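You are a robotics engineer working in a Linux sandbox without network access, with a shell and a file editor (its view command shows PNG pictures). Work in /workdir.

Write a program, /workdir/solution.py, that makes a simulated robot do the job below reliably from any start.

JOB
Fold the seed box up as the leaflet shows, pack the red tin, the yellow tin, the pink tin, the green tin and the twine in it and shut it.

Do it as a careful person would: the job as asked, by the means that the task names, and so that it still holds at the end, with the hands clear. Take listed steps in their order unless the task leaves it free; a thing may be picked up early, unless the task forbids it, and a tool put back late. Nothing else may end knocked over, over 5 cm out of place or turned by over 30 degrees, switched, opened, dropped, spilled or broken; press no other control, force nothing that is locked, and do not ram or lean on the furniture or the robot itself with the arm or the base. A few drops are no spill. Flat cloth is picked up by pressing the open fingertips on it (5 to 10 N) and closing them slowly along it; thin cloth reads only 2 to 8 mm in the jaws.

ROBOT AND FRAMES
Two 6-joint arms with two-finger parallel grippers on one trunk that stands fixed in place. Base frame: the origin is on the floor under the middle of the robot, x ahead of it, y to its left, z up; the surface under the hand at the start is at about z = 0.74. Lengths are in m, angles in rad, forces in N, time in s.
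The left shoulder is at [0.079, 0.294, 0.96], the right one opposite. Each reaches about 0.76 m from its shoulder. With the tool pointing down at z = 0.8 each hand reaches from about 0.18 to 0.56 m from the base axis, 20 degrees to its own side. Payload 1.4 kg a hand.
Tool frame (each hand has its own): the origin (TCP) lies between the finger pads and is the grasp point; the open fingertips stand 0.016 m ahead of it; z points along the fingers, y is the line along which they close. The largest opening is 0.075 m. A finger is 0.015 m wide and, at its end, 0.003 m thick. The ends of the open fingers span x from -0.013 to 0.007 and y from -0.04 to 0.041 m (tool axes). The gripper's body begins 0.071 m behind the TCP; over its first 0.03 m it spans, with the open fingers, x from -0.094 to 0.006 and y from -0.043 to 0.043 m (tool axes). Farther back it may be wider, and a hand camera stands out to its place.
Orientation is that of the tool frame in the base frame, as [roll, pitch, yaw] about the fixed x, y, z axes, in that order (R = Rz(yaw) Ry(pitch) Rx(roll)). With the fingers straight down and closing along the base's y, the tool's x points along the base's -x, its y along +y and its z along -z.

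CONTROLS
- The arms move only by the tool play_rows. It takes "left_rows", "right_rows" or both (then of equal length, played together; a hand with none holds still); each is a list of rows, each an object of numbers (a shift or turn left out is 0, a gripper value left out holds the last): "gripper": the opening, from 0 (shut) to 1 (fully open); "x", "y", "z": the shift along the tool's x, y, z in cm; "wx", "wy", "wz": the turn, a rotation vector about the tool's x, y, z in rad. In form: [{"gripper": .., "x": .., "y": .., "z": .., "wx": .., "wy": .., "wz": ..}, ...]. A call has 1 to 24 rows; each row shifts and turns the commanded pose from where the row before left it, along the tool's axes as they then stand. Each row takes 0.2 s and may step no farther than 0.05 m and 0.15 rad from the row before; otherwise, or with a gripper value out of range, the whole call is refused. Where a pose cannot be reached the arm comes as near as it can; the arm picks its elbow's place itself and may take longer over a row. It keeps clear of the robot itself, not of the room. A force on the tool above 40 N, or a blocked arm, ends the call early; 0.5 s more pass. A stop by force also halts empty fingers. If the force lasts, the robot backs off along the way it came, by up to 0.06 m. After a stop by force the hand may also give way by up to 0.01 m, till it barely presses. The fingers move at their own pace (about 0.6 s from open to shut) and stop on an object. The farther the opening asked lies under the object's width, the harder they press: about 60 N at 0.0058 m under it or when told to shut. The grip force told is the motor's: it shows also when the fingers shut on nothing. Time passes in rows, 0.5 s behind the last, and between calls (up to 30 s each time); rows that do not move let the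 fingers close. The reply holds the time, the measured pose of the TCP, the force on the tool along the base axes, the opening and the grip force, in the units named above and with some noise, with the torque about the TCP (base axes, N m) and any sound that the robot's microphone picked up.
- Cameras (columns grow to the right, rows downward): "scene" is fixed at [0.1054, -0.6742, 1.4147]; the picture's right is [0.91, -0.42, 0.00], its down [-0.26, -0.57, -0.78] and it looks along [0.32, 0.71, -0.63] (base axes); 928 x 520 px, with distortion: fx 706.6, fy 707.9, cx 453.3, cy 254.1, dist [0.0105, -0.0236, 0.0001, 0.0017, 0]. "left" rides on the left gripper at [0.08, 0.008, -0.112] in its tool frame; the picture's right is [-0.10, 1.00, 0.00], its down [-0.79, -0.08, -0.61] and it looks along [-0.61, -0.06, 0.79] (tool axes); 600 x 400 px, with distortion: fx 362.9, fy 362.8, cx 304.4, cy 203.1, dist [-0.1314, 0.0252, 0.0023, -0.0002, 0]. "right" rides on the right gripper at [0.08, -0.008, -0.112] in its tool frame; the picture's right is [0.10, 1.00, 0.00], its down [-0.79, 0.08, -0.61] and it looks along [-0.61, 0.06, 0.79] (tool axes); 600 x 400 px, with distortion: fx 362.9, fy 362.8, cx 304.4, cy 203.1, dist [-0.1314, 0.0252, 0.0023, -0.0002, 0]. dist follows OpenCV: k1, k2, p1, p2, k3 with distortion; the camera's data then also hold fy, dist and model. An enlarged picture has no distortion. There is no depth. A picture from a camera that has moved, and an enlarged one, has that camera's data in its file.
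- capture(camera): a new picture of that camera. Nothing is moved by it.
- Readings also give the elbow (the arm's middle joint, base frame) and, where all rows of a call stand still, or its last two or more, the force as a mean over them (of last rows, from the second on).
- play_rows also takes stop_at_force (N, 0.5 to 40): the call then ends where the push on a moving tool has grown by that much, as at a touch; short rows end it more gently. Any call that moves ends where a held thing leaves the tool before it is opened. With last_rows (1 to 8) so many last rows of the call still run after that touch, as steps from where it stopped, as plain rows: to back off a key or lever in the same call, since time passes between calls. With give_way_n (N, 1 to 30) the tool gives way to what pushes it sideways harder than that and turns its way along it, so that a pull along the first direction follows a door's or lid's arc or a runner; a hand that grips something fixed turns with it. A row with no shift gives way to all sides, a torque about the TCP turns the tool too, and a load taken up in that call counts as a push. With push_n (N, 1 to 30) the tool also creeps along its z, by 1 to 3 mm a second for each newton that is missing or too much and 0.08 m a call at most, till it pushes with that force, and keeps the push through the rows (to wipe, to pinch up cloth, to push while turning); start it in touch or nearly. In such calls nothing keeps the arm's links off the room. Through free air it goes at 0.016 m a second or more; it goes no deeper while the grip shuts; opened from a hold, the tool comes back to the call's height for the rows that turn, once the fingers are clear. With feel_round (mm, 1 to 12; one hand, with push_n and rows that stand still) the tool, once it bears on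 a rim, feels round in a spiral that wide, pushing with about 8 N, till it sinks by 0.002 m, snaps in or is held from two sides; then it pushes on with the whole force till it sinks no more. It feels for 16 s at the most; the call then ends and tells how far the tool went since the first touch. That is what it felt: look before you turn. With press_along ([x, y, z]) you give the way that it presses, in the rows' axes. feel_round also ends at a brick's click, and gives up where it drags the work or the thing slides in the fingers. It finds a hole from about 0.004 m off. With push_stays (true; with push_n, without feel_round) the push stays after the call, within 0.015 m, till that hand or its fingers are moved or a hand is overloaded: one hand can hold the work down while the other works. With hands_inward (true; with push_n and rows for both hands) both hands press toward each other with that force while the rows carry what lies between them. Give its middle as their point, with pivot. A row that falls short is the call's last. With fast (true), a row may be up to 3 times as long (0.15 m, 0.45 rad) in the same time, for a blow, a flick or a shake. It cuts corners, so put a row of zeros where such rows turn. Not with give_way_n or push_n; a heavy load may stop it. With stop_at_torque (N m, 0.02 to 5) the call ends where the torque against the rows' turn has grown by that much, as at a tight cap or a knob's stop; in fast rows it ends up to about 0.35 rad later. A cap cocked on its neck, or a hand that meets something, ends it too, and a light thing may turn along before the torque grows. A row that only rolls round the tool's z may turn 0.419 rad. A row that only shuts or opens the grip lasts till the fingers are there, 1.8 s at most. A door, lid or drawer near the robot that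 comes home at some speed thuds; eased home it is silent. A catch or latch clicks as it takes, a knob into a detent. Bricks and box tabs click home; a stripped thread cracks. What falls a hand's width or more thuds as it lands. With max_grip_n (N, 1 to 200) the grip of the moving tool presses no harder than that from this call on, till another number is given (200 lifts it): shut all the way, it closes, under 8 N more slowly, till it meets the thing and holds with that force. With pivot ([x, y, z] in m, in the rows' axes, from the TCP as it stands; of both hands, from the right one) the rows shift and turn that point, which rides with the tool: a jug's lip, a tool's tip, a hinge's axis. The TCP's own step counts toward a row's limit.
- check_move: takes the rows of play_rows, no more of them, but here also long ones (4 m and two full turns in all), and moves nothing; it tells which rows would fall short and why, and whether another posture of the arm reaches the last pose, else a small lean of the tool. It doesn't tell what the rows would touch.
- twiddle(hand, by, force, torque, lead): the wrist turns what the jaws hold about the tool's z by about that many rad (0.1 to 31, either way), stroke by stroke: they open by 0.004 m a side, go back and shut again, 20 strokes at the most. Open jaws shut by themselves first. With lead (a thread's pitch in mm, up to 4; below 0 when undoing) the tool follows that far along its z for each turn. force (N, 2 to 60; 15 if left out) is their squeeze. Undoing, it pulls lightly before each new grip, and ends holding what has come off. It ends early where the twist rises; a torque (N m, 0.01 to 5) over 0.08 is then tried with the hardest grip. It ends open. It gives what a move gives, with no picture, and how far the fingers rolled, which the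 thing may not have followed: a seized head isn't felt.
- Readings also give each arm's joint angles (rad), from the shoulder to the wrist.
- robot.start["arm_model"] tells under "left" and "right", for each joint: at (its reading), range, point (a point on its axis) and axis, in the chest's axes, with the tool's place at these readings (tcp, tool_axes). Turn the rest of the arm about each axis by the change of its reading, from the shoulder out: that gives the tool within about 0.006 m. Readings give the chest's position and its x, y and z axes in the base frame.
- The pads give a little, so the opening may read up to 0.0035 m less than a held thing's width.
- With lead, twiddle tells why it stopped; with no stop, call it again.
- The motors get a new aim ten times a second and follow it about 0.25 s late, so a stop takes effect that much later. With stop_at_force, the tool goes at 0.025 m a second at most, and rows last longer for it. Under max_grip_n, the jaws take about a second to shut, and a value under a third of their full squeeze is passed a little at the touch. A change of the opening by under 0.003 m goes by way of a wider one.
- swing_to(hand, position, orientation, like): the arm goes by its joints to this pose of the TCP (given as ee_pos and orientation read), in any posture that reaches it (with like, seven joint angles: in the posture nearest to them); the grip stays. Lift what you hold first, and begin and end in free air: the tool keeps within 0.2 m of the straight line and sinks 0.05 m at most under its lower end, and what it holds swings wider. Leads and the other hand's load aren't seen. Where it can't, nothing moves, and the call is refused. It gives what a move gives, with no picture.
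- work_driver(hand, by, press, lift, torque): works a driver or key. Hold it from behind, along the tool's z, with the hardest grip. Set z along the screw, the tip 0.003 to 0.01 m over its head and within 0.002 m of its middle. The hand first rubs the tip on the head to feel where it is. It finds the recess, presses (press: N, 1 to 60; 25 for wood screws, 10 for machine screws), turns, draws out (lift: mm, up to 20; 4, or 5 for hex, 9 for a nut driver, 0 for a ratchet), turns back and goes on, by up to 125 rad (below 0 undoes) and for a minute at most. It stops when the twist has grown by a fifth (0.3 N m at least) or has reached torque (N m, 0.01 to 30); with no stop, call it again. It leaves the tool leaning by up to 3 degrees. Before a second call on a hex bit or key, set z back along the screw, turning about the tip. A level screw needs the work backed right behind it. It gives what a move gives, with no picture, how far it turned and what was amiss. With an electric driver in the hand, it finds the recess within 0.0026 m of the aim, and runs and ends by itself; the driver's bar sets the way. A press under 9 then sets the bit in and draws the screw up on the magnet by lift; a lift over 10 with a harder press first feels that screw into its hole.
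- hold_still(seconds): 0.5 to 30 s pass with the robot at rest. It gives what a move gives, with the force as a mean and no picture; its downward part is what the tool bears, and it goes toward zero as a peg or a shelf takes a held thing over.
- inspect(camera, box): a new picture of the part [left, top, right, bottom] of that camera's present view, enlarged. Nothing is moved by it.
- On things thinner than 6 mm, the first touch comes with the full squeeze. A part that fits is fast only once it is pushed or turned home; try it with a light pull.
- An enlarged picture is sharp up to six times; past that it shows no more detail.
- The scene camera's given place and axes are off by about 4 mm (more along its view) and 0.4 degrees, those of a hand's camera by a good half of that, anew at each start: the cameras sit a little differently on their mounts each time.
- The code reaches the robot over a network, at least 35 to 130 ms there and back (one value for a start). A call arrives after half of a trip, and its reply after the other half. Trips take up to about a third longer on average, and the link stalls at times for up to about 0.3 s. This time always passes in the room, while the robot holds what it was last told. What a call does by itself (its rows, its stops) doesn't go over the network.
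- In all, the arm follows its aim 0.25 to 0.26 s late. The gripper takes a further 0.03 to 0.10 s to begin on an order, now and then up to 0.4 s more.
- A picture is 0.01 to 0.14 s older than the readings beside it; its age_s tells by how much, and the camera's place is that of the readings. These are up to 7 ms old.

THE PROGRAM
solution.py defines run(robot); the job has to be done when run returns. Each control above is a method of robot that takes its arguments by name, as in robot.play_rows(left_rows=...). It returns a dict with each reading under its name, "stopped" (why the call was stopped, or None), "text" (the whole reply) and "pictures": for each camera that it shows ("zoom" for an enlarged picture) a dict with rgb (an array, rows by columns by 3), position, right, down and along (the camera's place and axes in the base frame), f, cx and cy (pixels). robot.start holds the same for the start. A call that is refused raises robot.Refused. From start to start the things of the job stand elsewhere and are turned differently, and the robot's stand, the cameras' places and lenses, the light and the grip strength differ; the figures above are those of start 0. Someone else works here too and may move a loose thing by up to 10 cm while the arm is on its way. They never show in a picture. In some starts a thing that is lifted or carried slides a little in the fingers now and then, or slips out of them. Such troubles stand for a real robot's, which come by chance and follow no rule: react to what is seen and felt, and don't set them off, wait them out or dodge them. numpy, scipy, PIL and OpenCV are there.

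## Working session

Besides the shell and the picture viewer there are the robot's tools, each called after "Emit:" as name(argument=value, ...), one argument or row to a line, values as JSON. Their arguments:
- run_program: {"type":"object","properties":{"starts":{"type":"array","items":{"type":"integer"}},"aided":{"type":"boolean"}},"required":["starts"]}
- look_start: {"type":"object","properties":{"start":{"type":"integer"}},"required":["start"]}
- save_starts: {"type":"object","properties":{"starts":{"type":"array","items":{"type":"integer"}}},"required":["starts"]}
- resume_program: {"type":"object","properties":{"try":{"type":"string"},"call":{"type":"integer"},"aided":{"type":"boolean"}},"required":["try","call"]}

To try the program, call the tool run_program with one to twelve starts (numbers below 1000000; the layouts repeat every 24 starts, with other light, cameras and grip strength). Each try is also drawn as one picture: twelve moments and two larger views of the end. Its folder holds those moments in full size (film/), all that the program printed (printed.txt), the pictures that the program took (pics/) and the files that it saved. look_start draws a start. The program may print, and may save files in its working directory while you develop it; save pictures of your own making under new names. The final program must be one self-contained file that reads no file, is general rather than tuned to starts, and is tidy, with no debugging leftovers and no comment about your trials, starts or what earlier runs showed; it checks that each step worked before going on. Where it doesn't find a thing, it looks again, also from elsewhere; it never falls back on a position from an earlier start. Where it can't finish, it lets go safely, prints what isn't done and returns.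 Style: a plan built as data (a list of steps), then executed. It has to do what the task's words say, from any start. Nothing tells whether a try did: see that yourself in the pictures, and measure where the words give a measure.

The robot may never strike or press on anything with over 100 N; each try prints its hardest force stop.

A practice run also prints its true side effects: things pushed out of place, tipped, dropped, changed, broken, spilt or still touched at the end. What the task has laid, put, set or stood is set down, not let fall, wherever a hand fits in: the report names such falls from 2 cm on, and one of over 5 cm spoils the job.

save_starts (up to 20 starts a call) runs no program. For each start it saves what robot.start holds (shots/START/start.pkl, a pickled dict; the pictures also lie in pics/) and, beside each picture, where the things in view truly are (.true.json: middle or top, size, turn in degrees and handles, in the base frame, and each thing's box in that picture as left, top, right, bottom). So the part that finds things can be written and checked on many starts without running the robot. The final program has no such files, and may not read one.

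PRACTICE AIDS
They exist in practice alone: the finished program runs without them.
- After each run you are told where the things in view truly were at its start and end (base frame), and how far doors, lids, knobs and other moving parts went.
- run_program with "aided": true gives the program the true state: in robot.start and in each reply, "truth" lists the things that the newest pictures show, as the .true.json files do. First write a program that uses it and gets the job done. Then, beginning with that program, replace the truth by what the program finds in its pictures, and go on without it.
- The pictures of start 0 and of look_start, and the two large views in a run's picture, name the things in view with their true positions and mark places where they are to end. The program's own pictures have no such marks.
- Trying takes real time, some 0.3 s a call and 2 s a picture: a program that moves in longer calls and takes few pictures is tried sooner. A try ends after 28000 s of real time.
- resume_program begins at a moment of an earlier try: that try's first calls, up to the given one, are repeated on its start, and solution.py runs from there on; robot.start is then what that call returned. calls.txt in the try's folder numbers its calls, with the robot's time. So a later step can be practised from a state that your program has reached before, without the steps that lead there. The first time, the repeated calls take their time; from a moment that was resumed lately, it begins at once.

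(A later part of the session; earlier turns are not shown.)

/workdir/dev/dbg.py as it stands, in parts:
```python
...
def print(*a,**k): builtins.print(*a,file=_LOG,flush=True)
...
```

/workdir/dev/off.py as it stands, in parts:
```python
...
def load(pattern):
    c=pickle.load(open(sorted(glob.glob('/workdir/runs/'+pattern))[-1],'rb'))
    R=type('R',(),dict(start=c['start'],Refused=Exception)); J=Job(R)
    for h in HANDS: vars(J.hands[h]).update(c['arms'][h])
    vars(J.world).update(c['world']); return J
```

```bash
cd /workdir; cat dev/world.py dev/dbg.py dev/cam.py dev/off.py dev/lg dev/mon.py dev/sub.py
```

```text
def make_hand():
    """Balls (x, y, z, radius; tool frame, m) that cover the hand's body, and those of a finger from its pad outward."""
    body = [(x, y, -72, 15) for x in (-80, -56, -32, -8) for y in (-32, -11, 11, 32)]
    body += [(-44, 0, z, 33) for z in (-100, -130, -160)] + [(x, 0, -123, 11) for x in range(0, 70, 16)] + [(86, 0, -121, 22)]
    levels = ((13.5, -7, 2.5), (6, -14, 3), (-3, -22, 4), (-13, -31, 6), (-24, -42, 8), (-37, -56, 11), (-52, -90, 12))
    finger = [(x, r, z, r) for z, edge, r in levels for x in np.linspace(6 - r, edge + r, 4)]
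    return np.array(body) / 1000, np.array(finger) / 1000


BODY, FINGER = make_hand()
FINGER_BALLS = 2 * len(FINGER)
ROOM = 0.012


def balls(arm, q, width):
    """Centres and radii of balls that cover an arm: fingers first, then the hand's body, then the links."""
    points, _, T = chain(arm.hand, q + arm.error[:6])
    finger = FINGER + [0, width / 2, 0, 0]
    hand = np.vstack([finger, finger * [1, -1, 1, 1], BODY])
    links = [points[k] + s * (points[k + 1] - points[k]) for k in (1, 2) for s in np.linspace(0.2, 1, 5)] + [points[4]]
    centres = np.vstack([apply(T, hand[:, :3]), links])
    return apply(mount(arm.hand, arm.error), centres), np.r_[hand[:, 3], [0.05] * 5 + [0.044] * 5 + [0.04]]


def gap_between(first, second):
    return np.min(cdist(first[0], second[0]) - first[1][:, None] - second[1])


def gap_between_arms(first, second):
    """The room between two arms, less the distance that the robot itself keeps round its links."""
    links = first[1][:, None] > 0.035, second[1] > 0.035
    return np.min(cdist(first[0], second[0]) - first[1][:, None] - second[1] - np.where(links[0] | links[1], 0.05, 0.005))


def make_edges(outline):
    along = np.roll(outline, -1, 0) - outline
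    normals = np.c_[along[:, 1], -along[:, 0]] / np.linalg.norm(along, axis=1)[:, None]
    return normals, np.sum(normals * outline, 1)


EDGES = {name: make_edges(panel[3]) for name, panel in PANELS.items()}


def beyond_outline(name, points):
    normals, offsets = EDGES[name]
    return np.max(points[..., :2] @ normals.T - offsets, -1)


class World:
    """What is known of the box and of what else stands on the table."""

    def __init__(self):
        self.box = None
        self.fold = dict.fromkeys(PANELS, 0.0)
        self.clutter = np.zeros((0, 4))

    def frames(self, **changes):
        return panel_frames(self.box, {k: np.radians(changes.get(k, a)) for k, a in self.fold.items()})

    def gap_to_box(self, shape, frames):
        centres, radii = shape
        gap = 1.0
        for name, F in frames.items():
            local = apply(inverse(F), centres)
            gap = min(gap, np.min(np.hypot(np.maximum(beyond_outline(name, local), 0), local[:, 2]) - radii))
        return gap - CARD / 2

    def gap_to_room(self, shape):
        centres, radii = shape
        plate = np.hypot(np.maximum(centres[:, 0] - 0.16, 0), np.maximum(centres[:, 2] - 0.85, 0)) - radii
        table = (centres[:, 2] - radii)[FINGER_BALLS:] - TABLE
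        gap = min(plate.min(), table.min())
        return min(gap, gap_between(shape, (self.clutter[:, :3], self.clutter[:, 3]))) if len(self.clutter) else gap


def resting_joints(hand):
    return np.array([0.7 if hand == 'left' else -0.5, 0.05, 0.05, 1.3, 0.0, 0.0])


class Router:
    """Finds ways through free air for the arms."""

    def __init__(self, hands, world):
        self.hands, self.world = hands, world

    def gap(self, arm, q, frames, other):
        shape = balls(arm, q, arm.width)
        return min(self.world.gap_to_box(shape, frames), self.world.gap_to_room(shape), gap_between_arms(shape, other),
                   np.min(shape[0][:, 2] - shape[1]) - TABLE)

    def way(self, hand, start, end, other_joints):
        """Joint places that lead an arm from start to end, clear of everything; None if none is found."""
        arm, partner = self.hands[hand], self.hands[other_hand(hand)]
        frames, other = self.world.frames(), balls(partner, other_joints, partner.width)
        ends = [(forward(hand, q), self.gap(arm, q, frames, other)) for q in (start, end)]
        if gap_between_arms(balls(arm, end, arm.width), other) < 0:
            return None

        def free(a, b):
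            for s in sorted(np.linspace(0, 1, 3 + int(np.abs((b - a) * [3, 3, 3, 2, 2, 1]).max() / 0.08)), key=lambda s: abs(s - 0.5)):
                q = a + s * (b - a)
                place = forward(hand, q)[:3, 3]
                need = min([0.03] + [gap - 0.002 + 0.15 * np.linalg.norm(place - T[:3, 3]) for T, gap in ends])
                if self.gap(arm, q, frames, other) < need:
                    return False
            return True

        def raised(q, height):
            T = forward(hand, q)
            inward = (SHOULDER[hand] - T[:3, 3]) * [1, 1, 0]
            for share in (0, 0.1, 0.2):
                joints, room = solve_joints(hand, pose(T[:3, :3], T[:3, 3] + height * UP + share * inward))
                if room > 0:
                    return joints
            return q
        if free(start, end):
            return [end]
        lifts = [(raised(start, h), raised(end, h)) for h in (0.04, 0.09, 0.16)]
        for a, b in lifts:
            for places in ([b], [a], [a, b]):
                if all(map(free, [start] + places, places + [end])):
                    return places + [end]
        outs = [a for a, _ in lifts if free(start, a)][-1:]
        ins = [b for _, b in lifts if free(b, end)][-1:]
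        chance = np.random.default_rng(0)
        for n in range(80):
            via = (start + end) / 2 + chance.random() * (resting_joints(hand) - (start + end) / 2) + chance.normal(0, 0.3, 6)
            via = np.clip(via, Q_LOW + 0.2, Q_HIGH - 0.2)
            if solve_joints(hand, forward(hand, via))[1] > 0.1 and self.gap(arm, via, frames, other) > 0.03:
                a, b = (outs if n % 2 else []), (ins if n % 4 < 2 else [])
                if free(([start] + a)[-1], via) and free(via, (b + [end])[0]):
                    return a + [via] + b + [end]
        return None

    def go(self, **targets):
        """Brings hands to poses (None: to rest), one after the other; a hand without a target steps aside if need be."""
        goals = {h: resting_joints(h) if T is None else self.hands[h].joints(T)[0] for h, T in targets.items()}
        moves = list(goals.items())
        rests = [(h, resting_joints(h)) for h in HANDS]
        orders = [moves, moves[::-1]] + [[r] + m for r in rests for m in (moves, moves[::-1])] + [rests + moves, rests[::-1] + moves]
        for order in orders:
            places, legs = {h: self.hands[h].aim for h in HANDS}, []
            for hand, q in order:
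                if np.abs(q - places[hand]).max() > 0.01:
                    legs.append((hand, self.way(hand, places[hand], q, places[other_hand(hand)])))
                    places[hand] = q
                    if legs[-1][1] is None:
                        break
            else:
                for hand, way in legs:
                    self.hands.travel(hand, way)
                return
        raise Trouble('no free way for the arms')
import pickle, time, builtins, os, glob, traceback
TRIES=1; DEV=True; GAUGE=100.0
_LOG=open('log.txt','w')
def print(*a,**k): builtins.print(*a,file=_LOG,flush=True)
np.set_printoptions(precision=1, suppress=True, linewidth=200)
NAMES={'left side':'far side','right side':'near side','left front ear':'far front ear','left back ear':'far back ear','right front ear':'near front ear','right back ear':'near back ear','front wall':'front','wall top':'top','inner wall':'inner','back wall':'back','lid':'lid','lid flap':'flap','left lid wing':'far wing','right lid wing':'near wing'}
short=lambda n:n if ' ' not in n else ''.join(w[0] for w in n.split()).upper()
LAST={}
def true_folds(r): return {NAMES[t['name'][9:]]:t['now'] for t in r.get('truth') or [] if t['name'].startswith('seed box') and t['name'][9:] in NAMES}
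def true_box(r):
    b={t['name']:t for t in r.get('truth') or []}.get('seed box')
    return None if b is None else box_frame(b['centre'][0],b['centre'][1],np.radians(b['yaw']-180))
def tr(r):
    out=[]; b={t['name']:t for t in r.get('truth') or []}.get('seed box')
    if b:
        s=f"box {b['centre'][0]*1000:.0f} {b['centre'][1]*1000:.0f} {b['yaw']%360-180:.0f}"+(f" tilt {b['tilt']}" if b['tilt'] else '')
        if LAST.get('box')!=s: out.append(s); LAST['box']=s
    for n,a in true_folds(r).items():
        if abs(LAST.get(n,0)-a)>1.0: out.append(f"{short(n)}={a:.0f}"); LAST[n]=a
    return ' '.join(out)
def rep(J,h,label=''):
    H=J.hands; B=J.world.box; a=H[h]; t=apply(inverse(B)@a.T,a.point)*1000; g=apply(inverse(B)@a.goal,a.point)*1000
    f=lambda v:' '.join(f'{x:.0f}' for x in v).replace('-0 ','0 ')
    print(f"[{H.reading['time_s']:.0f}]{label} {h[0].upper()} {f(t)} e {f(t-g)} w{a.width*1000:.1f}/{H.reading[h+'_finger_force']:.0f} n {f(B[:3,:3].T@a.needed())} |",tr(H.reading),*[l for l in H.reading['text'].split('\n') if 'click' in l or 'thud' in l])
def keep(E,view,reply):
    E.reply=reply; v=copy.copy(view); n=len(glob.glob('v*.pkl'))
    pickle.dump(dict(view=vars(v),box=E.world.box,fold=dict(E.world.fold),true_box=true_box(reply),true_fold=true_folds(reply),truth=reply.get('truth'),time=E.hands.reading['time_s'],errors={h:E.hands[h].error for h in HANDS}),open(f'v{n:03}.pkl','wb'))
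def snap(J,r=0.22,c=(0,0,0.03)):
    v=SCENE[0]; p=apply(J.world.box,c); u=v.project(p); k=r*v.f[0]/np.linalg.norm(p-v.T[:3,3])
    J.robot.inspect(camera='scene',box=[int(max(0,u[0]-k)),int(max(0,u[1]-k*.56)),int(min(927,u[0]+k)),int(min(519,u[1]+k*.56))])
SCENE=[]
def true_look(J,hand,*a,**k):
    J.eyes.picture(hand); r=J.eyes.reply
    J.world.fold.update(true_folds(r))
    if true_box(r) is not None: J.world.box=true_box(r)
    print('look',tr(r))
def pk(o):
    if type(o).__name__ in('Hold','Crease'): return {'__c':type(o).__name__,'v':vars(o)}
    if isinstance(o,tuple): return tuple(map(pk,o))
    return o
def unpk(o):
    if isinstance(o,dict) and '__c' in o:
        n=object.__new__(globals()[o['__c']]); vars(n).update(o['v']); return n
    if isinstance(o,tuple): return tuple(map(unpk,o))
    return o
class Counted:
    def __init__(s,robot,n=0): s.r=robot; s.n=n; s.start=robot.start; s.Refused=robot.Refused
    def __getattr__(s,k):
        def f(**a): s.n+=1; return getattr(s.r,k)(**a)
        return f
def dev_run(robot,plan,until=99):
    here=os.path.basename(os.getcwd()); st=here.split('start')[-1]; first=0; t=robot.start['time_s']; R=Counted(robot)
    if t>0:
        def key(p): return abs(float(p.split('_')[-1][:-4])-t)
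        best=min(sorted(glob.glob(f'/workdir/runs/*_start{st}/ck_*.pkl'))[::-1],key=key); c=pickle.load(open(best,'rb')); print('resume',best,t)
        R.start=c['start']; R.n=c['n']; J=Job(R); first=c['step']
        for h in HANDS: vars(J.hands[h]).update(c['arms'][h])
        vars(J.world).update(c['world']); vars(J).update({k:unpk(v) for k,v in c['job'].items()}); J.hands.take(robot.start)
    else: J=Job(R)
    SCENE.append(View(R.start['pictures']['scene']))
    for k,(title,step,*args) in enumerate(plan):
        if k<first or k>=until: continue
        print('==',k,title); t0=time.process_time()
        for attempt in range(TRIES):
            try:
                if attempt: J.withdraw(); J.look('left')
                getattr(J,step)(*args); break
            except Trouble as e: print('TROUBLE',str(e)[:200],'|',tr(J.hands.reading))
            except Exception: print(traceback.format_exc()[-700:]); return
        else: return
        J.hands.take(R.hold_still(seconds=0.5))
        job={k:pk(v) for k,v in vars(J).items() if k not in('robot','hands','world','router','eyes')}
        pickle.dump(dict(start=R.start,n=R.n,step=k+1,arms={h:vars(J.hands[h]) for h in HANDS},world=vars(J.world),job=job),open(f"ck_{k+1}_{J.hands.reading['time_s']}.pkl",'wb'))
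        print(f"-- call {R.n} t {J.hands.reading['time_s']:.0f} cpu {time.process_time()-t0:.0f}")
import cv2


class View:
    """A picture with the place and lens of the camera that took it."""

    def __init__(self, picture, T=None):
        self.rgb = picture['rgb']
        R = np.array([picture['right'], picture['down'], picture['along']], float).T
        self.T = pose(Rot.from_matrix(R).as_matrix(), picture['position']) if T is None else T
        self.f = np.array([picture['f'], picture.get('fy', picture['f'])])
        self.c = np.array([picture['cx'], picture['cy']])
        self.dist = np.array(picture.get('dist', np.zeros(5)), float)
        self.size = np.array(self.rgb.shape[1::-1])

    def lens(self, q):
        z = np.maximum(q[..., 2], 1e-3)
        x, y = q[..., 0] / z, q[..., 1] / z
        k1, k2, p1, p2, k3 = self.dist
        r2 = np.minimum(x * x + y * y, 2.0)
        k = 1 + r2 * (k1 + r2 * (k2 + r2 * k3))
        xd = x * k + 2 * p1 * x * y + p2 * (r2 + 2 * x * x)
        yd = y * k + 2 * p2 * x * y + p1 * (r2 + 2 * y * y)
        return np.stack([xd, yd], -1) * self.f + self.c

    def project(self, points):
        return self.lens(apply(inverse(self.T), points))

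    def rays(self, pixels):
        K = np.array([[self.f[0], 0, self.c[0]], [0, self.f[1], self.c[1]], [0, 0, 1]])
        stop = (cv2.TERM_CRITERIA_COUNT, 20, 0)
        xy = cv2.undistortPointsIter(np.asarray(pixels, float).reshape(-1, 1, 2), K, self.dist, None, None, stop)[:, 0]
        return np.c_[xy, np.ones(len(xy))] @ self.T[:3, :3].T

    def on_level(self, pixels, z):
        d = self.rays(pixels)
        return self.T[:3, 3] + d * ((z - self.T[2, 3]) / d[:, 2:])
import os,sys,pickle,glob,builtins
os.makedirs('/tmp/f',exist_ok=True); os.chdir('/tmp/f')
exec(compile(open('/workdir/solution.py').read(),'solution.py','exec'),globals())
print=builtins.print
def load(pattern):
    c=pickle.load(open(sorted(glob.glob('/workdir/runs/'+pattern))[-1],'rb'))
    R=type('R',(),dict(start=c['start'],Refused=Exception)); J=Job(R)
    for h in HANDS: vars(J.hands[h]).update(c['arms'][h])
    vars(J.world).update(c['world']); return J
#!/bin/bash
# lg RUN starts... (F=pattern to start from, N=lines, A=1 all lines)
r=$1; shift; for s in "$@"; do echo "## $s"; sed -n "/${F:-.}/,\$p" /workdir/runs/${r}_start$s/log.txt | if [ -z "$A" ]; then grep -v "^\[.*| $\|^look $"; else cat; fi | cut -c1-200 | head -${N:-90}; done
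import sys; sys.path.insert(0,'/workdir/dev')
from dv import *
run=sys.argv[1]; pat=sys.argv[2] if len(sys.argv)>2 else ''; a=int(sys.argv[3]) if len(sys.argv)>3 else 0; b=int(sys.argv[4]) if len(sys.argv)>4 else 99; cols=int(sys.argv[5]) if len(sys.argv)>5 else 3
fs=[f for f in sorted(glob.glob(f'/workdir/runs/{run}/pics/*.png')) if pat in os.path.basename(f) and not os.path.basename(f).startswith('000')][a:b]
ims=[]; W=1500//cols
for f in fs:
    im=np.array(Image.open(f).convert('RGB')); im=cv2.resize(im,(W,int(W*im.shape[0]/im.shape[1])),interpolation=cv2.INTER_AREA); cv2.putText(im,os.path.basename(f)[:-4],(3,14),0,0.5,(255,0,0),1); ims.append(im)
montage(ims,cols,'/tmp/a.png'); print(len(fs))
def sub(f,*pairs):
    f='/workdir/dev/'+f; s=open(f).read()
    for a,b in zip(pairs[::2],pairs[1::2]):
        assert a in s,(f,a); s=s.replace(a,b)
    open(f,'w').write(s)
def swap(f,start,end,new):
    f='/workdir/dev/'+f; s=open(f).read(); i=s.index(start); j=len(s) if end is None else s.index(end,i+1)
    open(f,'w').write(s[:i]+new+s[j:])
```

View /tmp/a.png

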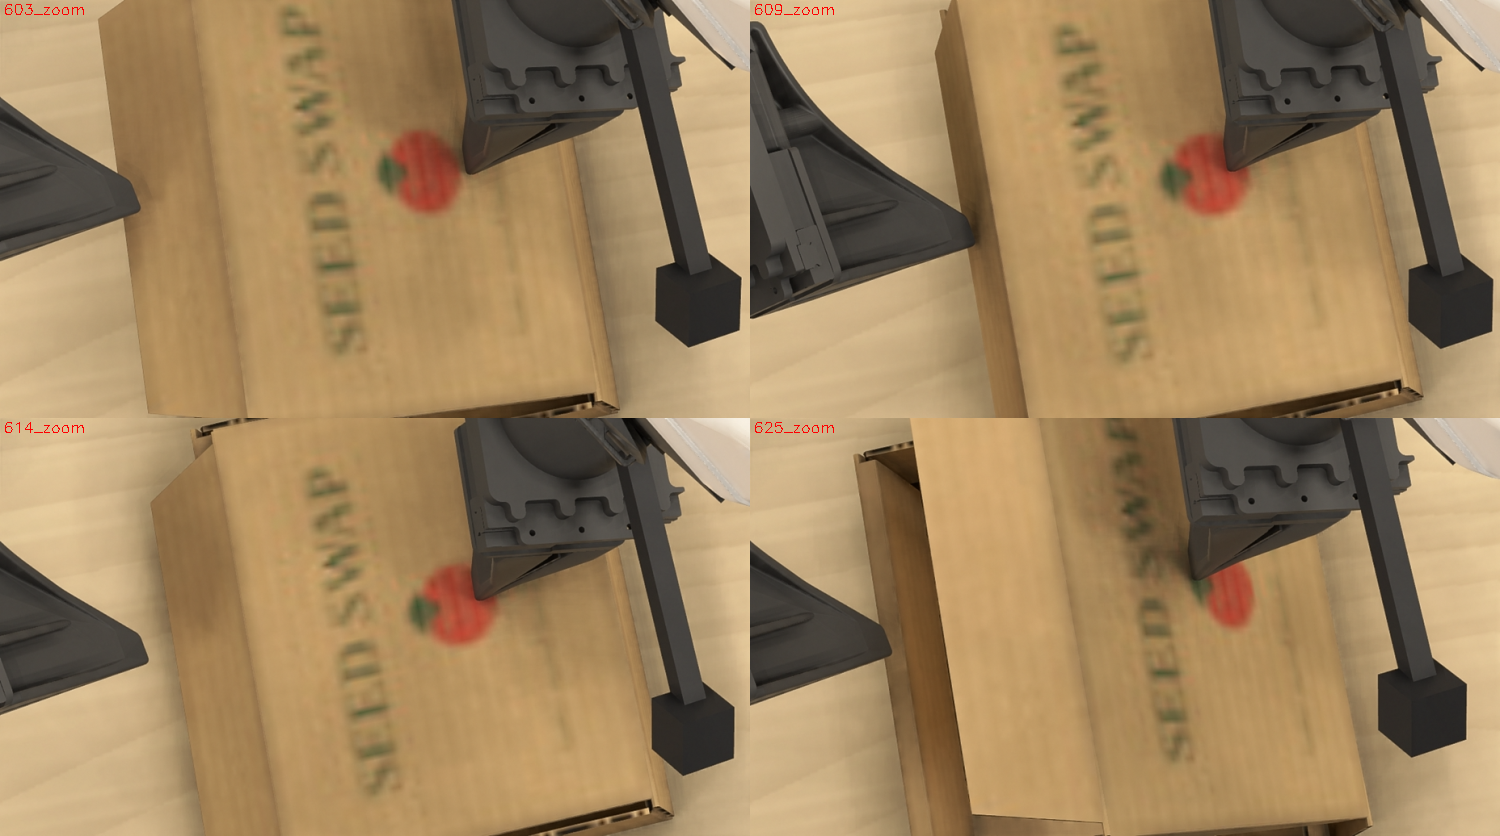

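```bash
cd /workdir; A=1 F='shut' N=70 dev/lg 048 5; cat dev/kin.py
```

```text
## 5
== 17 shut
arrange 0.0168 {'name': 'back', 'along': 0, 'hand': 'right', 'flip': -1, 'pitch': 0, 'overlap': 12, 'length': 237.89999999999998} [0, 73.5, 51.2] [ 2.6 -6.2 -7.4]
look box 370 88 1 NFE=90 lid=12 FW=96
[906] L 2 76 50 e 2 3 -2 w0.2/37 n 0 -4 -11 | 
[908] R -2 -257 32 e -2 -1 0 w0.0/42 n 0 0 -0 | 
[912] R -2 -113 170 e -2 -5 -2 w0.0/42 n 0 1 -0 | box 370 88 1 tilt 1 lid=32
[913] R -1 -98 147 e -1 -1 2 w0.0/43 n 0 2 -1 | box 370 88 1 lid=31
[915] R -1 -92 120 e -1 0 3 w0.0/42 n 0 2 -1 | lid=30
[916] R 0 -83 103 e 0 2 8 w0.0/42 n 0 3 -2 | lid=28 back=73
[917] R 2 -65 94 e 2 9 12 w0.0/43 n 0 2 -2 | back=85
[918] R 2 -55 89 e 2 8 9 w0.0/43 n 0 2 -3 | lid=31 back=90
[919] R 2 -49 86 e 2 5 7 w0.0/42 n 0 2 -4 | lid=40
[921] L 10 134 86 e 5 1 1 w0.2/36 n -1 0 -0 | 
[922] R 2 -42 78 e 2 4 5 w0.0/42 n 0 2 -5 | box 370 91 1 lid=51
look 
[924] L 2 64 143 e 2 0 3 w0.2/36 n 0 -1 -1 | 
[927] L -2 59 132 e -2 -2 -2 w0.2/36 n 0 1 1 | flap=68
[928] L -2 60 120 e -2 -4 -0 w0.2/36 n 0 0 0 | box 369 89 1 flap=76 lid=54
[929] L -4 59 106 e -4 -5 -1 w0.2/36 n 0 0 1 | box 369 83 2 flap=78 lid=59
[930] L -5 56 96 e -5 -7 0 w0.2/36 n 0 -1 0 | box 369 77 2 lid=63
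[931] L -6 51 86 e -6 -10 1 w0.2/37 n 0 0 1 | box 369 71 3 flap=83 lid=67
[932] L -8 51 75 e -8 -13 2 w0.2/36 n 0 1 1 | box 368 71 3 lid=82 flap=60
[932] R 2 -44 61 e 2 0 -6 w0.0/42 n -1 1 -4 | 
[934] L -7 50 66 e -7 -15 5 w0.2/36 n 0 1 1 | flap=51 lid=84
[934] R 2 -45 58 e 2 -1 -6 w0.0/43 n -1 2 -6 | 
[935] R 2 -45 55 e 2 -3 -5 w0.0/43 n -1 3 -12 | flap=39 lid=86
[936] L 0 82 81 e 0 -3 1 w0.2/37 n 0 1 1 | 
[938] R 2 -45 54 e 2 -3 0 w0.0/42 n 0 4 -15 | flap=33
[939] R 2 -46 53 e 2 -4 -1 w0.0/42 n 0 4 -18 | flap=30
[945] R 2 -42 59 e 2 -1 5 w0.0/42 n 0 1 -2 | box 367 72 3 flap=46
[947] R -1 -44 110 e -1 -2 -2 w0.0/42 n 0 0 0 | box 363 107 2 lid=56 flap=48 back=65
[956] R 0 -44 111 e 0 -2 -1 w0.0/42 n 0 0 0 | box 363 108 2
[964] R 1 -43 112 e 1 -2 -0 w0.0/42 n 0 1 -0 | 
[973] R 1 -43 113 e 1 -2 0 w0.0/42 n 0 1 -0 | 
[981] R 1 -43 114 e 1 -1 1 w0.0/42 n 0 1 -1 | 
-- call 566 t 982 cpu 0
import copy
from itertools import product
import numpy as np
from scipy.spatial.distance import cdist
from scipy.spatial.transform import Rotation as Rot

HANDS = ('left', 'right')
TABLE = 0.74
UP = np.array([0.0, 0.0, 1.0])
TIP = np.array([0.0, 0.0, 0.016])


def other_hand(hand):
    return HANDS[hand == 'left']


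def unit(v):
    v = np.asarray(v, float)
    return v / np.linalg.norm(v)


def rot(axis, angle):
    x, y, z = axis
    k = np.array([[0, -z, y], [z, 0, -x], [-y, x, 0.0]])
    return np.eye(3) + np.sin(angle) * k + (1 - np.cos(angle)) * k @ k


def rx(a):
    c, s = np.cos(a), np.sin(a)
    return np.array([[1, 0, 0], [0, c, -s], [0, s, c]])


def ry(a):
    c, s = np.cos(a), np.sin(a)
    return np.array([[c, 0, s], [0, 1, 0], [-s, 0, c]])


def rz(a):
    c, s = np.cos(a), np.sin(a)
    return np.array([[c, -s, 0], [s, c, 0], [0, 0, 1]])


def rotvec(R):
    return Rot.from_matrix(R).as_rotvec()


def from_rotvec(w):
    a = np.linalg.norm(w)
    return np.eye(3) if a < 1e-12 else rot(np.asarray(w) / a, a)


def pose(R, p):
    T = np.eye(4)
    T[:3, :3], T[:3, 3] = R, p
    return T


def inverse(T):
    return pose(T[:3, :3].T, -T[:3, :3].T @ T[:3, 3])


def apply(T, p):
    return np.asarray(p) @ T[:3, :3].T + T[:3, 3]


SHOULDER = {'left': np.array([0.06, 0.3, 0.96]), 'right': np.array([0.06, -0.3, 0.96])}
UPPER, FORE, WRIST = 0.264, np.array([0.245, 0.0, 0.06]), 0.074
HAND = np.array([0.1663, 0.0, -0.044])
Q_LOW = np.array([-2.58, -1.536, -1.536, -1.536, -1.536, -2.059])
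Q_HIGH = np.array([2.58, 2.059, 1.483, 1.536, 1.536, 2.059])


def read_joints(hand, reading):
    q = np.array(reading[hand + '_joint angles'], float)[[0, 1, 3, 4, 5, 6]] - [0, 0, np.pi / 2, 0, np.pi / 2, 0]
    return q * ([-1, 1, 1, 1, 1, -1] if hand == 'left' else [1, 1, 1, 1, -1, 1])


def chain(hand, q):
    R0 = rz(q[0])
    p1 = SHOULDER[hand] + R0[:, 0] * 0.02
    R1 = R0 @ ry(q[1])
    p2 = p1 + R1[:, 2] * UPPER
    R2 = R1 @ ry(q[2])
    p3 = p2 + R2 @ FORE
    R3 = R2 @ ry(q[3])
    p4 = p3 + R3[:, 0] * WRIST
    R4 = R3 @ rz(q[4])
    R5 = R4 @ rx(q[5])
    points = np.array([SHOULDER[hand], p1, p2, p3, p4, p4])
    axes = np.array([UP, R0[:, 1], R0[:, 1], R0[:, 1], R3[:, 2], R4[:, 0]])
    return points, axes, pose(R5 @ ry(np.pi / 2), p4 + R5 @ HAND)


def forward(hand, q):
    return chain(hand, q)[2]


def jacobian(hand, q, tool_point=np.zeros(3)):
    points, axes, T = chain(hand, q)
    return np.vstack([np.cross(axes, apply(T, tool_point) - points).T, axes.T])


def solve_joints(hand, T):
    R5 = T[:3, :3] @ ry(-np.pi / 2)
    w = T[:3, 3] - R5 @ HAND - SHOULDER[hand]
    q0 = np.arctan2(w[1], w[0])
    M = rz(-q0) @ R5
    pitch = np.arctan2(-M[2, 0], M[0, 0])
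    q4 = np.arcsin(np.clip(M[1, 0], -1, 1))
    N = rz(-q4) @ ry(-pitch) @ M
    r = np.hypot(w[0], w[1]) - 0.02 - WRIST * np.cos(pitch)
    z = w[2] + WRIST * np.sin(pitch)
    fore = np.hypot(FORE[0], FORE[2])
    c = (r * r + z * z - UPPER ** 2 - fore ** 2) / (2 * UPPER * fore)
    bend = np.arccos(np.clip(c, -1, 1))
    q1 = np.arctan2(r, z) - np.arctan2(fore * np.sin(bend), UPPER + fore * np.cos(bend))
    q2 = bend - np.arctan2(FORE[0], FORE[2])
    q = np.array([q0, q1, q2, pitch - q1 - q2, q4, np.arctan2(N[2, 1], N[1, 1])])
    room = min(np.min(q - Q_LOW), np.min(Q_HIGH - q), 8 * (UPPER + fore - np.hypot(r, z)) - 0.05)
    return q, room
```

```bash
cd /workdir; cat dev/flat.py dev/eyes.py; ls shots/5 shots/5/pics; python3 -c "
import json
d=json.load(open('shots/5/pics/000_scene.true.json'))
print(json.dumps(d)[:3000])"
```

```text
from scipy import ndimage as ndi
from scipy.optimize import least_squares


def make_marks():
    """Points on the flat blank's dark lines (creases, slits, slots) and on its outline, with their normals."""
    lines = [((-30, 76.6), (30, 76.6)), ((-84, -271), (84, -271))] + [((-90, v), (90, v)) for v in (-127.8, -76.6, 127.8, 134.2)]
    half = [((96.5, -70), (96.5, 70)), ((92.5, -138), (92.5, -262)), ((103, 73.3), (143, 73.3)), ((103, -73.3), (143, -73.3)),
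            ((98.5, 80), (98.5, 125)), ((98.5, -80), (98.5, -125)), ((38, 70.2), (70, 70.2))]
    spans = [(np.array(a) / 1000, np.array(b) / 1000, False) for a, b in lines + half + [mirrored(line) for line in half]]
    outlines = [(1000 * panel[3]).astype(np.float32) for panel in PANELS.values()]
    for *_, outline in PANELS.values():
        for a, b in zip(outline, np.roll(outline, -1, 0)):
            beside = 1000 * (a + b) / 2 + 5 * unit(b - a)[::-1] * [1, -1]
            if np.linalg.norm(b - a) > 0.012 and all(cv2.pointPolygonTest(o, tuple(beside), False) < 0 for o in outlines):
                spans.append((a, b, True))
    marks = []
    for a, b, rim in spans:
        n, d = max(1, int(np.linalg.norm(b - a) / 0.008)), unit(b - a)
        marks += [[*(a + t * (b - a)), CARD / 2, d[1], -d[0], 0, rim] for t in (np.arange(n) + 0.5) / n]
    marks = np.array(marks)
    return marks[:, :3], marks[:, 3:6], marks[:, 6] > 0


MARKS, MARK_NORMALS, ON_RIM = make_marks()


def tones(rgb):
    """Log brightness, log warmth, and whether a pixel may be card or table."""
    log = np.log(rgb.astype(np.float32) + 4)
    light, warmth = log.mean(2), log[..., 0] - log[..., 2]
    bright = light > np.percentile(light, 60) - 0.3
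    wooden = (warmth > 0.5 * np.median(warmth[bright])) & (light > np.median(light[bright]) - 0.9)
    wooden = cv2.morphologyEx(wooden.astype(np.uint8), cv2.MORPH_CLOSE, np.ones((7, 7)))
    return np.dstack([light, warmth, cv2.erode(wooden, np.ones((5, 5)))]).astype(np.float32)


def sample(view, image, points):
    pixels = view.project(points).astype(np.float32).reshape(len(points), -1, 2)
    found = cv2.remap(image, pixels[..., 0], pixels[..., 1], cv2.INTER_LINEAR)
    return found.reshape(points.shape[:-1] + image.shape[2:])


def search_blank(view):
    """The place of the flat blank that fits the picture best, from anywhere on the table."""
    cell, corner = 0.002, np.array([-0.25, -0.65])
    x, y = np.meshgrid(corner[0] + cell * np.arange(600), corner[1] + cell * np.arange(750), indexing='ij')
    light, warmth, wooden = np.moveaxis(sample(view, tones(view.rgb), np.dstack([x, y, 0 * x + TABLE + CARD])), 2, 0)
    wooden = ndi.minimum_filter(wooden, 5) > 0.99
    xx, xy, yy = (ndi.gaussian_filter(light, 1.0, order=o) / 0.015 for o in ((2, 0), (1, 1), (0, 2)))
    gx, gy = (ndi.gaussian_filter(warmth, 1.0, order=o) / 0.03 for o in ((1, 0), (0, 1)))
    square = np.abs(MARK_NORMALS).max(1) > 0.99
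    kinds, kind_of = np.unique(np.c_[np.where(ON_RIM[:, None], MARK_NORMALS, np.abs(MARK_NORMALS)), ON_RIM][square].round(),
                               axis=0, return_inverse=True)
    best = (-np.inf, None)
    for yaw in np.radians(np.arange(-60, 61, 2.5)):
        maps = []
        for *normal, rim in kinds:
            a, b, _ = rz(yaw) @ normal
            response = -(a * gx + b * gy) if rim else a * a * xx + 2 * a * b * xy + b * b * yy
            maps.append(cv2.blur(cv2.dilate(np.tanh(response).astype(np.float32), np.ones((4, 4))) - 0.3, (3, 3)) * wooden)
        cells = np.round(MARKS[square] @ rz(yaw).T / cell).astype(int)
        score = sum(maps[k][200 + i:420 + i, 200 + j:550 + j] for k, (i, j, _) in zip(kind_of.ravel(), cells))
        if score.max() > best[0]:
            where = corner + cell * (np.array(np.unravel_index(score.argmax(), score.shape)) + 200)
            best = (score.max(), box_frame(*where, yaw))
    return best[1]


def mark_responses(view, image, box, span):
    """How much the picture looks like each mark, at offsets across the mark."""
    step, pad = 0.0005, 12
    offsets = step * np.arange(-int(span / step) - pad, int(span / step) + pad + 1)
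    along = np.cross(UP, MARK_NORMALS)[:, None, None] * np.linspace(-0.004, 0.004, 9)[:, None]
    strips = sample(view, image, apply(box, MARKS[:, None, None] + offsets[:, None, None] * MARK_NORMALS[:, None, None] + along))
    seen = ndi.minimum_filter1d(strips[..., 2].min(2), 13, axis=1) > 0.99
    ridge = ndi.gaussian_filter1d(strips[..., 0].mean(2), 3, axis=1, order=2) * 750
    edge = -ndi.gaussian_filter1d(strips[..., 1].mean(2), 2, axis=1, order=1) * 80
    return offsets[pad:-pad], (np.tanh(np.where(ON_RIM[:, None], edge, ridge)) * seen)[:, pad:-pad], seen[:, len(offsets) // 2]


def nearest_peaks(offsets, response, reach):
    """For each row the offset and height of the best peak near zero."""
    inner, before, after = response[:, 1:-1], response[:, :-2], response[:, 2:]
    peaks = np.where((inner >= before) & (inner >= after), inner, 0) * np.exp(-0.5 * (offsets[1:-1] / reach) ** 2)
    at = np.arange(len(response)), peaks.argmax(1)
    a, b, c = before[at], inner[at], after[at]
    shift = np.clip(0.5 * (a - c) / np.minimum(a - 2 * b + c, -1e-6), -1, 1)
    return offsets[1:-1][at[1]] + shift * (offsets[1] - offsets[0]), np.where(peaks[at] > 0.02, b, 0)


def nudged(T, x):
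    return T @ pose(from_rotvec(x[3:]), x[:3])


def place_camera(view, box):
    """The camera's pose in the flat blank's frame and its covariance, or None where the picture does not fit."""
    image, view = tones(view.rgb), copy.copy(view)
    offsets, response, _ = mark_responses(view, image, box, 0.05)
    response = ndi.gaussian_filter1d(ndi.maximum_filter1d(response, 7, axis=1), 2, axis=1)
    pivot = apply(inverse(box), view.on_level([[300, 100]], MID)[0])
    shifts = np.arange(-0.03, 0.031, 0.002)
    trials = np.stack(np.meshgrid(shifts, shifts, np.radians(np.arange(-7, 7.1))), -1).reshape(-1, 3)
    across = trials[:, :2] @ MARK_NORMALS[:, :2].T + trials[:, 2:] * np.cross(MARKS - pivot, MARK_NORMALS)[:, 2]
    index = np.clip(np.round((across - offsets[0]) / 0.0005).astype(int), 0, len(offsets) - 1)
    du, dv, turn = trials[response[np.arange(len(MARKS)), index].sum(1).argmax()]
    first = inverse(pose(rz(turn), pivot - rz(turn) @ pivot + [du, dv, 0])) @ inverse(box) @ view.T
    x, prior = np.zeros(6), np.diag([0.02 ** -2] * 3 + [0.1 ** -2] * 3)
    for reach in (0.006, 0.004, 0.003, 0.002, 0.002, 0.0015, 0.0015):
        view.T = box @ nudged(first, x)
        offsets, response, seen = mark_responses(view, image, box, 0.012)
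        found, height = nearest_peaks(offsets, response, 1.5 * reach)
        used = height > 0.3
        if used.sum() < 30:
            return None
        rays = view.rays(view.project(apply(box, MARKS[used] + found[used, None] * MARK_NORMALS[used]))) @ view.T[:3, :3]

        def misses(x):
            T = nudged(first, x)
            d = rays @ T[:3, :3].T
            return np.sum((T[:3, 3] + d * ((CARD / 2 - T[2, 3]) / d[:, 2:]) - MARKS[used]) * MARK_NORMALS[used], 1)
        for _ in range(4):
            miss = misses(x)
            J = np.array([(misses(x + 1e-5 * d) - miss) / 1e-5 for d in np.eye(6)]).T
            weight = height[used] / (1 + (2 * miss / reach) ** 2) ** 2 / 0.001 ** 2
            information = J.T @ (J * weight[:, None]) + prior
            x = x - np.linalg.solve(information, J.T @ (weight * miss) + prior @ x)
    fitting = np.sum(np.abs(miss) < 0.001)
    if fitting < max(40, 0.5 * seen.sum(), 0.62 * used.sum()):
        return None
    return nudged(first, x), np.linalg.inv(information)


def camera_pose(hand, q, side, lens_mount, error):
    return nudged(true_pose(hand, q, side, error) @ lens_mount, error[11:])


def calibrate(shots, boxes):
    """Fits both arms' errors and the blank's places to the camera poses found over the flat blank."""
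    roots = [np.linalg.cholesky(np.linalg.inv(0.5 * shot['spread'] + np.diag([0.0005] * 3 + [0.003] * 3) ** 2)).T for shot in shots]

    def unpack(x):
        return dict(zip(HANDS, x[:34].reshape(2, 17) * ERROR_SPREAD)), [moved(B, d / 100) for B, d in zip(boxes, x[34:].reshape(-1, 3))]

    def misses(x):
        errors, places = unpack(x)
        parts = [x[:34], x[34:] * (GAUGE if DEV else 0.01)]
        for shot, root in zip(shots, roots):
            gap = inverse(camera_pose(*shot['posture'], errors[shot['posture'][0]])) @ places[shot['box']] @ shot['camera']
            parts.append(root @ np.r_[gap[:3, 3], rotvec(gap[:3, :3])])
        return np.concatenate(parts)
    x = least_squares(misses, np.zeros(34 + 3 * len(boxes)), loss='soft_l1', f_scale=2, max_nfev=8).x
    if DEV: print('  calibrate', (np.linalg.norm(misses(x)[34 + 3 * len(boxes):].reshape(-1, 6), axis=1)).round(1))
    return unpack(x)
class Eyes:
    """Takes pictures with the hands' cameras and keeps the world up to date from them."""

    def __init__(self, robot, hands, world, router):
        self.robot, self.hands, self.world, self.router = robot, hands, world, router
        self.mounts = {h: inverse(read_pose(h, robot.start)) @ View(robot.start['pictures'][h]).T for h in HANDS}

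    def picture(self, hand):
        reply = self.robot.capture(camera=hand)
        arm, view = self.hands[hand], View(reply['pictures'][hand])
        view.posture = hand, solve_joints(hand, view.T @ inverse(self.mounts[hand]))[0], arm.side.copy(), self.mounts[hand]
        view.T = camera_pose(*view.posture, arm.error)
        view.hidden = [balls(a, a.q, a.width) for a in self.hands.arm.values()]
        if DEV: keep(self, view, reply)
        return view

    def viewpoint(self, hand, target, R, distance):
        """The tool pose from which the camera has the target in the free, upper half of its picture."""
        lens = self.mounts[hand]
        return pose(R, target - R @ apply(lens, distance * unit([0, -0.25, 1])))

    def usable(self, hand, T, room=0.03):
        arm = self.hands[hand]
        q, reach = arm.joints(T)
        if reach < 0.1:
            return False
        shape = balls(arm, q, OPEN)
        return min(self.world.gap_to_room(shape), self.world.gap_to_box(shape, self.world.frames())) > room

    def spread_viewpoints(self, hand, count):
        """Views of the blank in postures as unlike each other as the arm allows."""
        chance, found = np.random.default_rng(1), []
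        for _ in range(600):
            target = apply(self.world.box, [chance.uniform(-0.06, 0.06), chance.uniform(-0.2, 0.1), 0])
            R = attitude(chance.uniform(-130, 130), chance.uniform(-25, 20), chance.uniform(-25, 25))
            T = self.viewpoint(hand, target, R, chance.uniform(0.22, 0.3))
            q, reach = self.hands[hand].joints(T)
            if reach > 0.2 and T[2, 3] > TABLE + 0.12 and self.usable(hand, T):
                found.append((q, T))
        chosen = found[:1]
        while len(chosen) < min(count, len(found)):
            chosen.append(max(found, key=lambda f: min(np.linalg.norm((f[0] - c[0]) * [2, 2, 2, 1.5, 1.5, 0.6]) for c in chosen)))
        return [T for _, T in sorted(chosen, key=lambda c: c[0][5])]

    def find_blank(self):
        places = [('left', 0.28, 0.1, 0), ('right', 0.28, -0.05, 0), ('left', 0.3, 0.25, 0), ('left', 0.35, 0.1, -60), ('right', 0.35, 0, 60)]
        for hand, x, y, yaw in places:
            self.router.go(**{hand: at_tip(attitude(yaw, -12), [x, y, 0.97]), other_hand(hand): None})
            view = self.picture(hand)
            box = search_blank(view)
            if place_camera(view, box):
                return box
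        raise Trouble('the flat box was not found')

    def survey(self):
        """Finds the flat blank, and learns from pictures of it how the arms differ from their readings."""
        self.world.box = box_frame(0.33, 0.1, 0)
        self.world.box = self.find_blank()
        if DEV: self.world.box = true_box(self.robot.start)
        shots, boxes = [], [self.world.box]
        for hand in HANDS[::-1]:
            self.router.go(**{other_hand(hand): None})
            for T in self.spread_viewpoints(hand, 9):
                self.router.go(**{hand: T})
                view = self.picture(hand)
                placed = place_camera(view, boxes[-1])
                if placed:
                    shots.append(dict(posture=view.posture, box=len(boxes) - 1, camera=placed[0], spread=placed[1]))
        errors, boxes = calibrate(shots, boxes)
        for hand in HANDS:
            self.hands[hand].error = errors[hand]
        self.world.box = boxes[-1]
        if DEV: print(len(shots), 'shots', {h: (1000 * e).round() for h, e in errors.items()})
shots/5:
pics
start.pkl

shots/5/pics:
000_left.json
000_left.png
000_left.true.json
000_right.json
000_right.png
000_right.true.json
000_scene.json
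000_scene.png
000_scene.true.json
{"time_s": 0.0, "things": [{"name": "seed box", "centre": [0.358, 0.067, 0.741], "size": [0.193, 0.153, 0.003], "yaw": 172.0, "tilt": 0, "foot_top_z": [0.74, 0.743], "box": [299, 251, 383, 359]}, {"name": "red tin", "centre": [0.574, -0.141, 0.755], "size": [0.043, 0.043, 0.02], "yaw": 143.0, "tilt": 0, "foot_top_z": [0.745, 0.765], "box": [420, 162, 442, 186]}, {"name": "seed box inside", "top": [0.357, 0.065, 0.743], "size": [0.166, 0.116], "yaw": 172.0}, {"name": "yellow tin", "centre": [0.582, -0.076, 0.755], "size": [0.043, 0.043, 0.02], "yaw": 160.0, "tilt": 0, "foot_top_z": [0.745, 0.765], "box": [386, 164, 408, 187]}, {"name": "pink tin", "centre": [0.59, -0.01, 0.755], "size": [0.043, 0.043, 0.02], "yaw": 177.0, "tilt": 0, "foot_top_z": [0.745, 0.765], "box": [352, 166, 374, 190]}, {"name": "green tin", "centre": [0.598, 0.055, 0.755], "size": [0.043, 0.043, 0.02], "yaw": -166.0, "tilt": 0, "foot_top_z": [0.745, 0.765], "box": [317, 168, 341, 191]}, {"name": "twine", "centre": [0.606, 0.121, 0.756], "size": [0.04, 0.04, 0.022], "yaw": 83.0, "tilt": 0, "foot_top_z": [0.745, 0.767], "box": [283, 170, 307, 193]}, {"name": "seed box front wall", "centre": [0.371, 0.168, 0.741], "moves": "turns", "axis": [0.99, -0.13, 0.0], "pivot": [0.368, 0.143, 0.741], "now": -0.0, "shut_open": [90.0, 0.0], "box": [270, 254, 301, 361]}, {"name": "seed box wall top", "centre": [0.375, 0.197, 0.741], "moves": "turns", "axis": [0.99, -0.13, 0.0], "pivot": [0.374, 0.194, 0.741], "now": -0.0, "shut_open": [90.0, 0.0], "box": [268, 257, 273, 359]}, {"name": "seed box inner wall", "centre": [0.379, 0.225, 0.741], "handles": [[0.381, 0.242, 0.741]], "moves": "turns", "axis": [0.99, -0.13, 0.0], "pivot": [0.375, 0.2, 0.741], "now": -0.0, "shut_open": [90.0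, 0.0], "box": [239, 257, 270, 359]}, {"name": "seed box right front ear", "centre": [0.25, 0.185, 0.741], "handles": [[0.257, 0.207, 0.741]], "moves": "turns", "axis": [0.99, -0.13, 0.0], "pivot": [0.246, 0.156, 0.741], "now": -0.0, "shut_open": [90.0, 0.0], "box": [268, 360, 301, 387]}, {"name": "red sock", "centre": [0.314, -0.519, 0.767], "corners": [[0.283, -0.478, 0.762], [0.281, -0.57, 0.751], [0.345, -0.574, 0.792], [0.358, -0.45, 0.752]], "top_z": 0.825, "box": [612, 239, 689, 297]}, {"name": "seed box left front ear", "centre": [0.492, 0.153, 0.741], "handles": [[0.485, 0.176, 0.741]], "moves": "turns", "axis": [0.99, -0.13, 0.0], "pivot": [0.489, 0.123, 0.741], "now": -0.0, "shut_open": [90.0, 0.0], "box": [271, 230, 303, 255]}, {"name": "seed box right side", "centre": [0.237, 0.083, 0.741], "moves": "turns", "axis": [0.13, 0.99, 0.0], "pivot": [0.262, 0.08, 0.741], "now": 0.0, "shut_open": [90.0, 0.0], "box": [300, 354, 382, 387]}, {"name": "dark wooden tray", "centre": [0.378, -0.515, 0.76], "size": [0.2, 0.28, 0.04], "yaw": -90.0, "tilt": 0, "foot_top_z": [0.74, 0.78], "box": [574, 154, 710, 319]}, {"name": "seed box left side", "centre": [0.479, 0.051, 0.741], "moves": "turns", "axis": [-0.13, -0.9
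```

```bash
cd /workdir; A=1 F='shut' N=70 dev/lg 047 5; ls runs/047_start5 runs/047_start5/pics | head -50
```

```text
## 5
runs/047_start5:
calls.txt
ck_19_957.0.pkl
film
film.png
log.txt
pics
printed.txt
solution.py
v000.pkl

runs/047_start5/pics:
587_right.json
587_right.png
603_zoom.json
603_zoom.png
613_zoom.json
613_zoom.png
619_zoom.json
619_zoom.png
```

```bash
cd /workdir; cat runs/047_start5/log.txt | cut -c1-170; tail -30 runs/047_start5/printed.txt; python3 dev/mon.py 047_start5 zoom 0 9 3
```

```text
resume /workdir/runs/046_start5/ck_18_900.4.pkl 908.8
== 18 close
arrange 0.0168 {'name': 'back', 'along': 0, 'hand': 'right', 'flip': -1, 'pitch': 0, 'overlap': 12, 'length': 237.89999999999998} [0, 73.5, 51.2] [-0.  -5.7 -8.2]
look box 371 88 1 flap=103 top=88 front=89 inner=92 lid=4 NFE=90 FFE=90 FW=96
[920] L -1 74 51 e -1 0 -2 w0.2/36 n 0 -3 -11 | NS=89
[921] R 0 -265 8 e 0 -1 3 w0.1/37 n 0 1 -2 | NW=97
[922] R -1 -262 23 e -1 -3 0 w0.1/37 n 0 1 -1 | lid=7
[923] R -1 -242 79 e -1 -1 -1 w0.1/37 n 0 0 0 | lid=13
[925] R -1 -207 124 e 0 -3 -4 w0.1/37 n 0 0 1 | box 371 88 1 tilt 1 front=90 lid=19 NFE=91 FFE=91
[926] R 0 -159 155 e 0 -5 -4 w0.1/38 n 0 1 1 | lid=26
[927] R 1 -102 169 e 1 -4 -3 w0.1/37 n 0 1 0 | 
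[929] R 1 -93 144 e 1 2 2 w0.1/37 n 0 1 -0 | box 371 88 1 lid=23
[930] R 3 -90 119 e 3 2 4 w0.1/37 n 0 2 -1 | lid=22
[931] R 2 -83 98 e 2 5 5 w0.1/37 n 0 2 -1 | box 370 88 1 lid=20 back=78
[932] R 5 -68 91 e 5 11 13 w0.1/37 n 0 2 -2 | back=88
[934] R 4 -58 84 e 4 8 10 w0.1/37 n 0 3 -3 | lid=31 back=90 FBE=90
[935] R 4 -55 81 e 4 8 8 w0.1/37 n 0 3 -5 | lid=37
[936] R 4 -51 77 e 4 9 7 w0.1/37 n 0 2 -5 | lid=46
[938] R 4 -46 71 e 4 11 4 w0.1/38 n -1 1 -5 | lid=58
[939] R 4 -44 66 e 4 11 3 w0.1/37 n -1 1 -5 | lid=68
[940] R 4 -41 58 e 4 12 -2 w0.1/36 n -1 0 -5 | lid=82
[942] R 5 -42 51 e 5 10 -5 w0.1/37 n -1 0 -6 | lid=93
[943] R 5 -42 50 e 5 10 -3 w0.1/37 n -1 1 -9 | 
[944] R 4 -43 49 e 4 9 -4 w0.1/37 n -1 1 -14 | 
[946] R 5 -44 47 e 5 8 -5 w0.1/37 n -1 1 -20 | 
[951] R 6 -45 55 e 6 7 2 w0.1/38 n -1 -2 1 | back=88
[952] R -2 -52 110 e -2 0 -2 w0.1/37 n 0 0 1 | lid=57
[956] R -1 -52 111 e -1 0 -2 w0.1/37 n 0 0 1 | 
-- call 560 t 957 cpu 1
3
```

View /tmp/a.png

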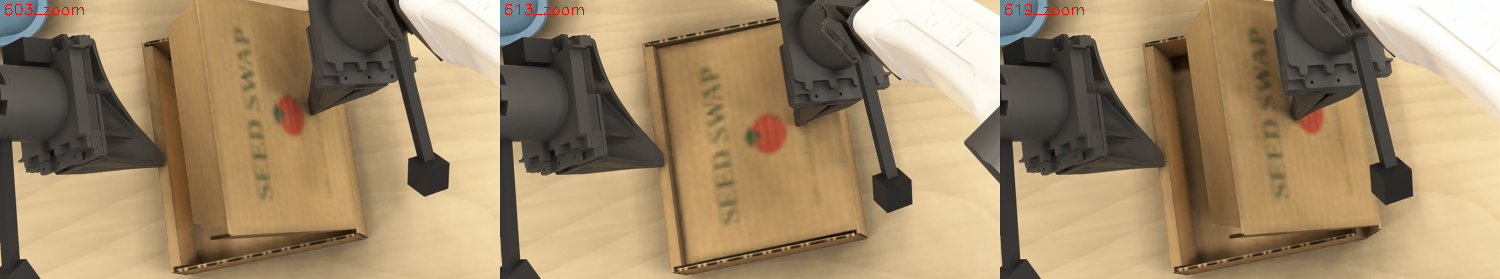

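View /workdir/runs/047_start5/pics/619_zoom.png

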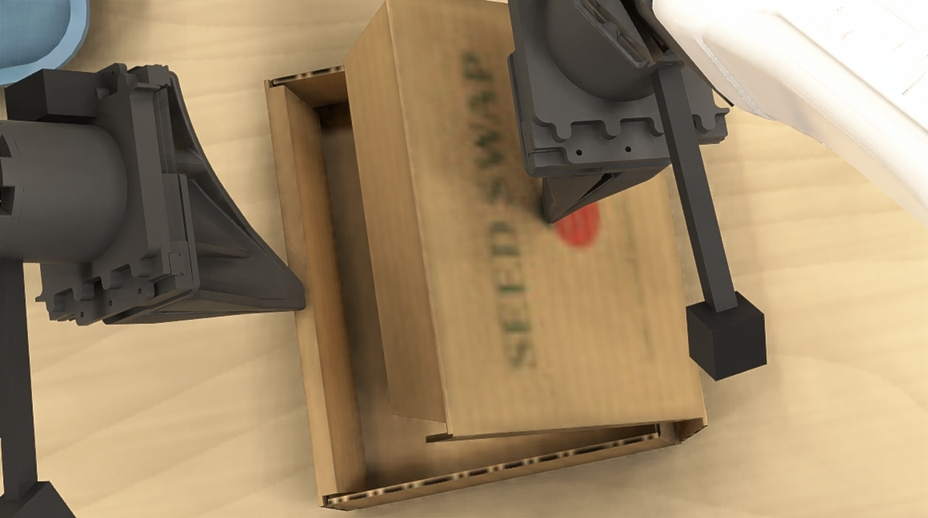

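```bash
cd /workdir; ls runs/047_start5/film; tail -5 runs/047_start5/calls.txt; cat runs/047_start5/printed.txt | tail; ls start0 start0/pics
```

```text
00_587s.png
01_622s.png
02_655s.png
03_689s.png
04_726s.png
05_765s.png
06_765s.png
07_809s.png
08_853s.png
09_904s.png
10_952s.png
11_957s.png
556 950.7 s play_rows
557 952.3 s play_rows
558 955.8 s hold_still
559 955.9 s inspect
560 957.0 s hold_still
start0:
pics

start0/pics:
000_left.json
000_left.png
000_right.json
000_right.png
000_scene.json
000_scene.png
```

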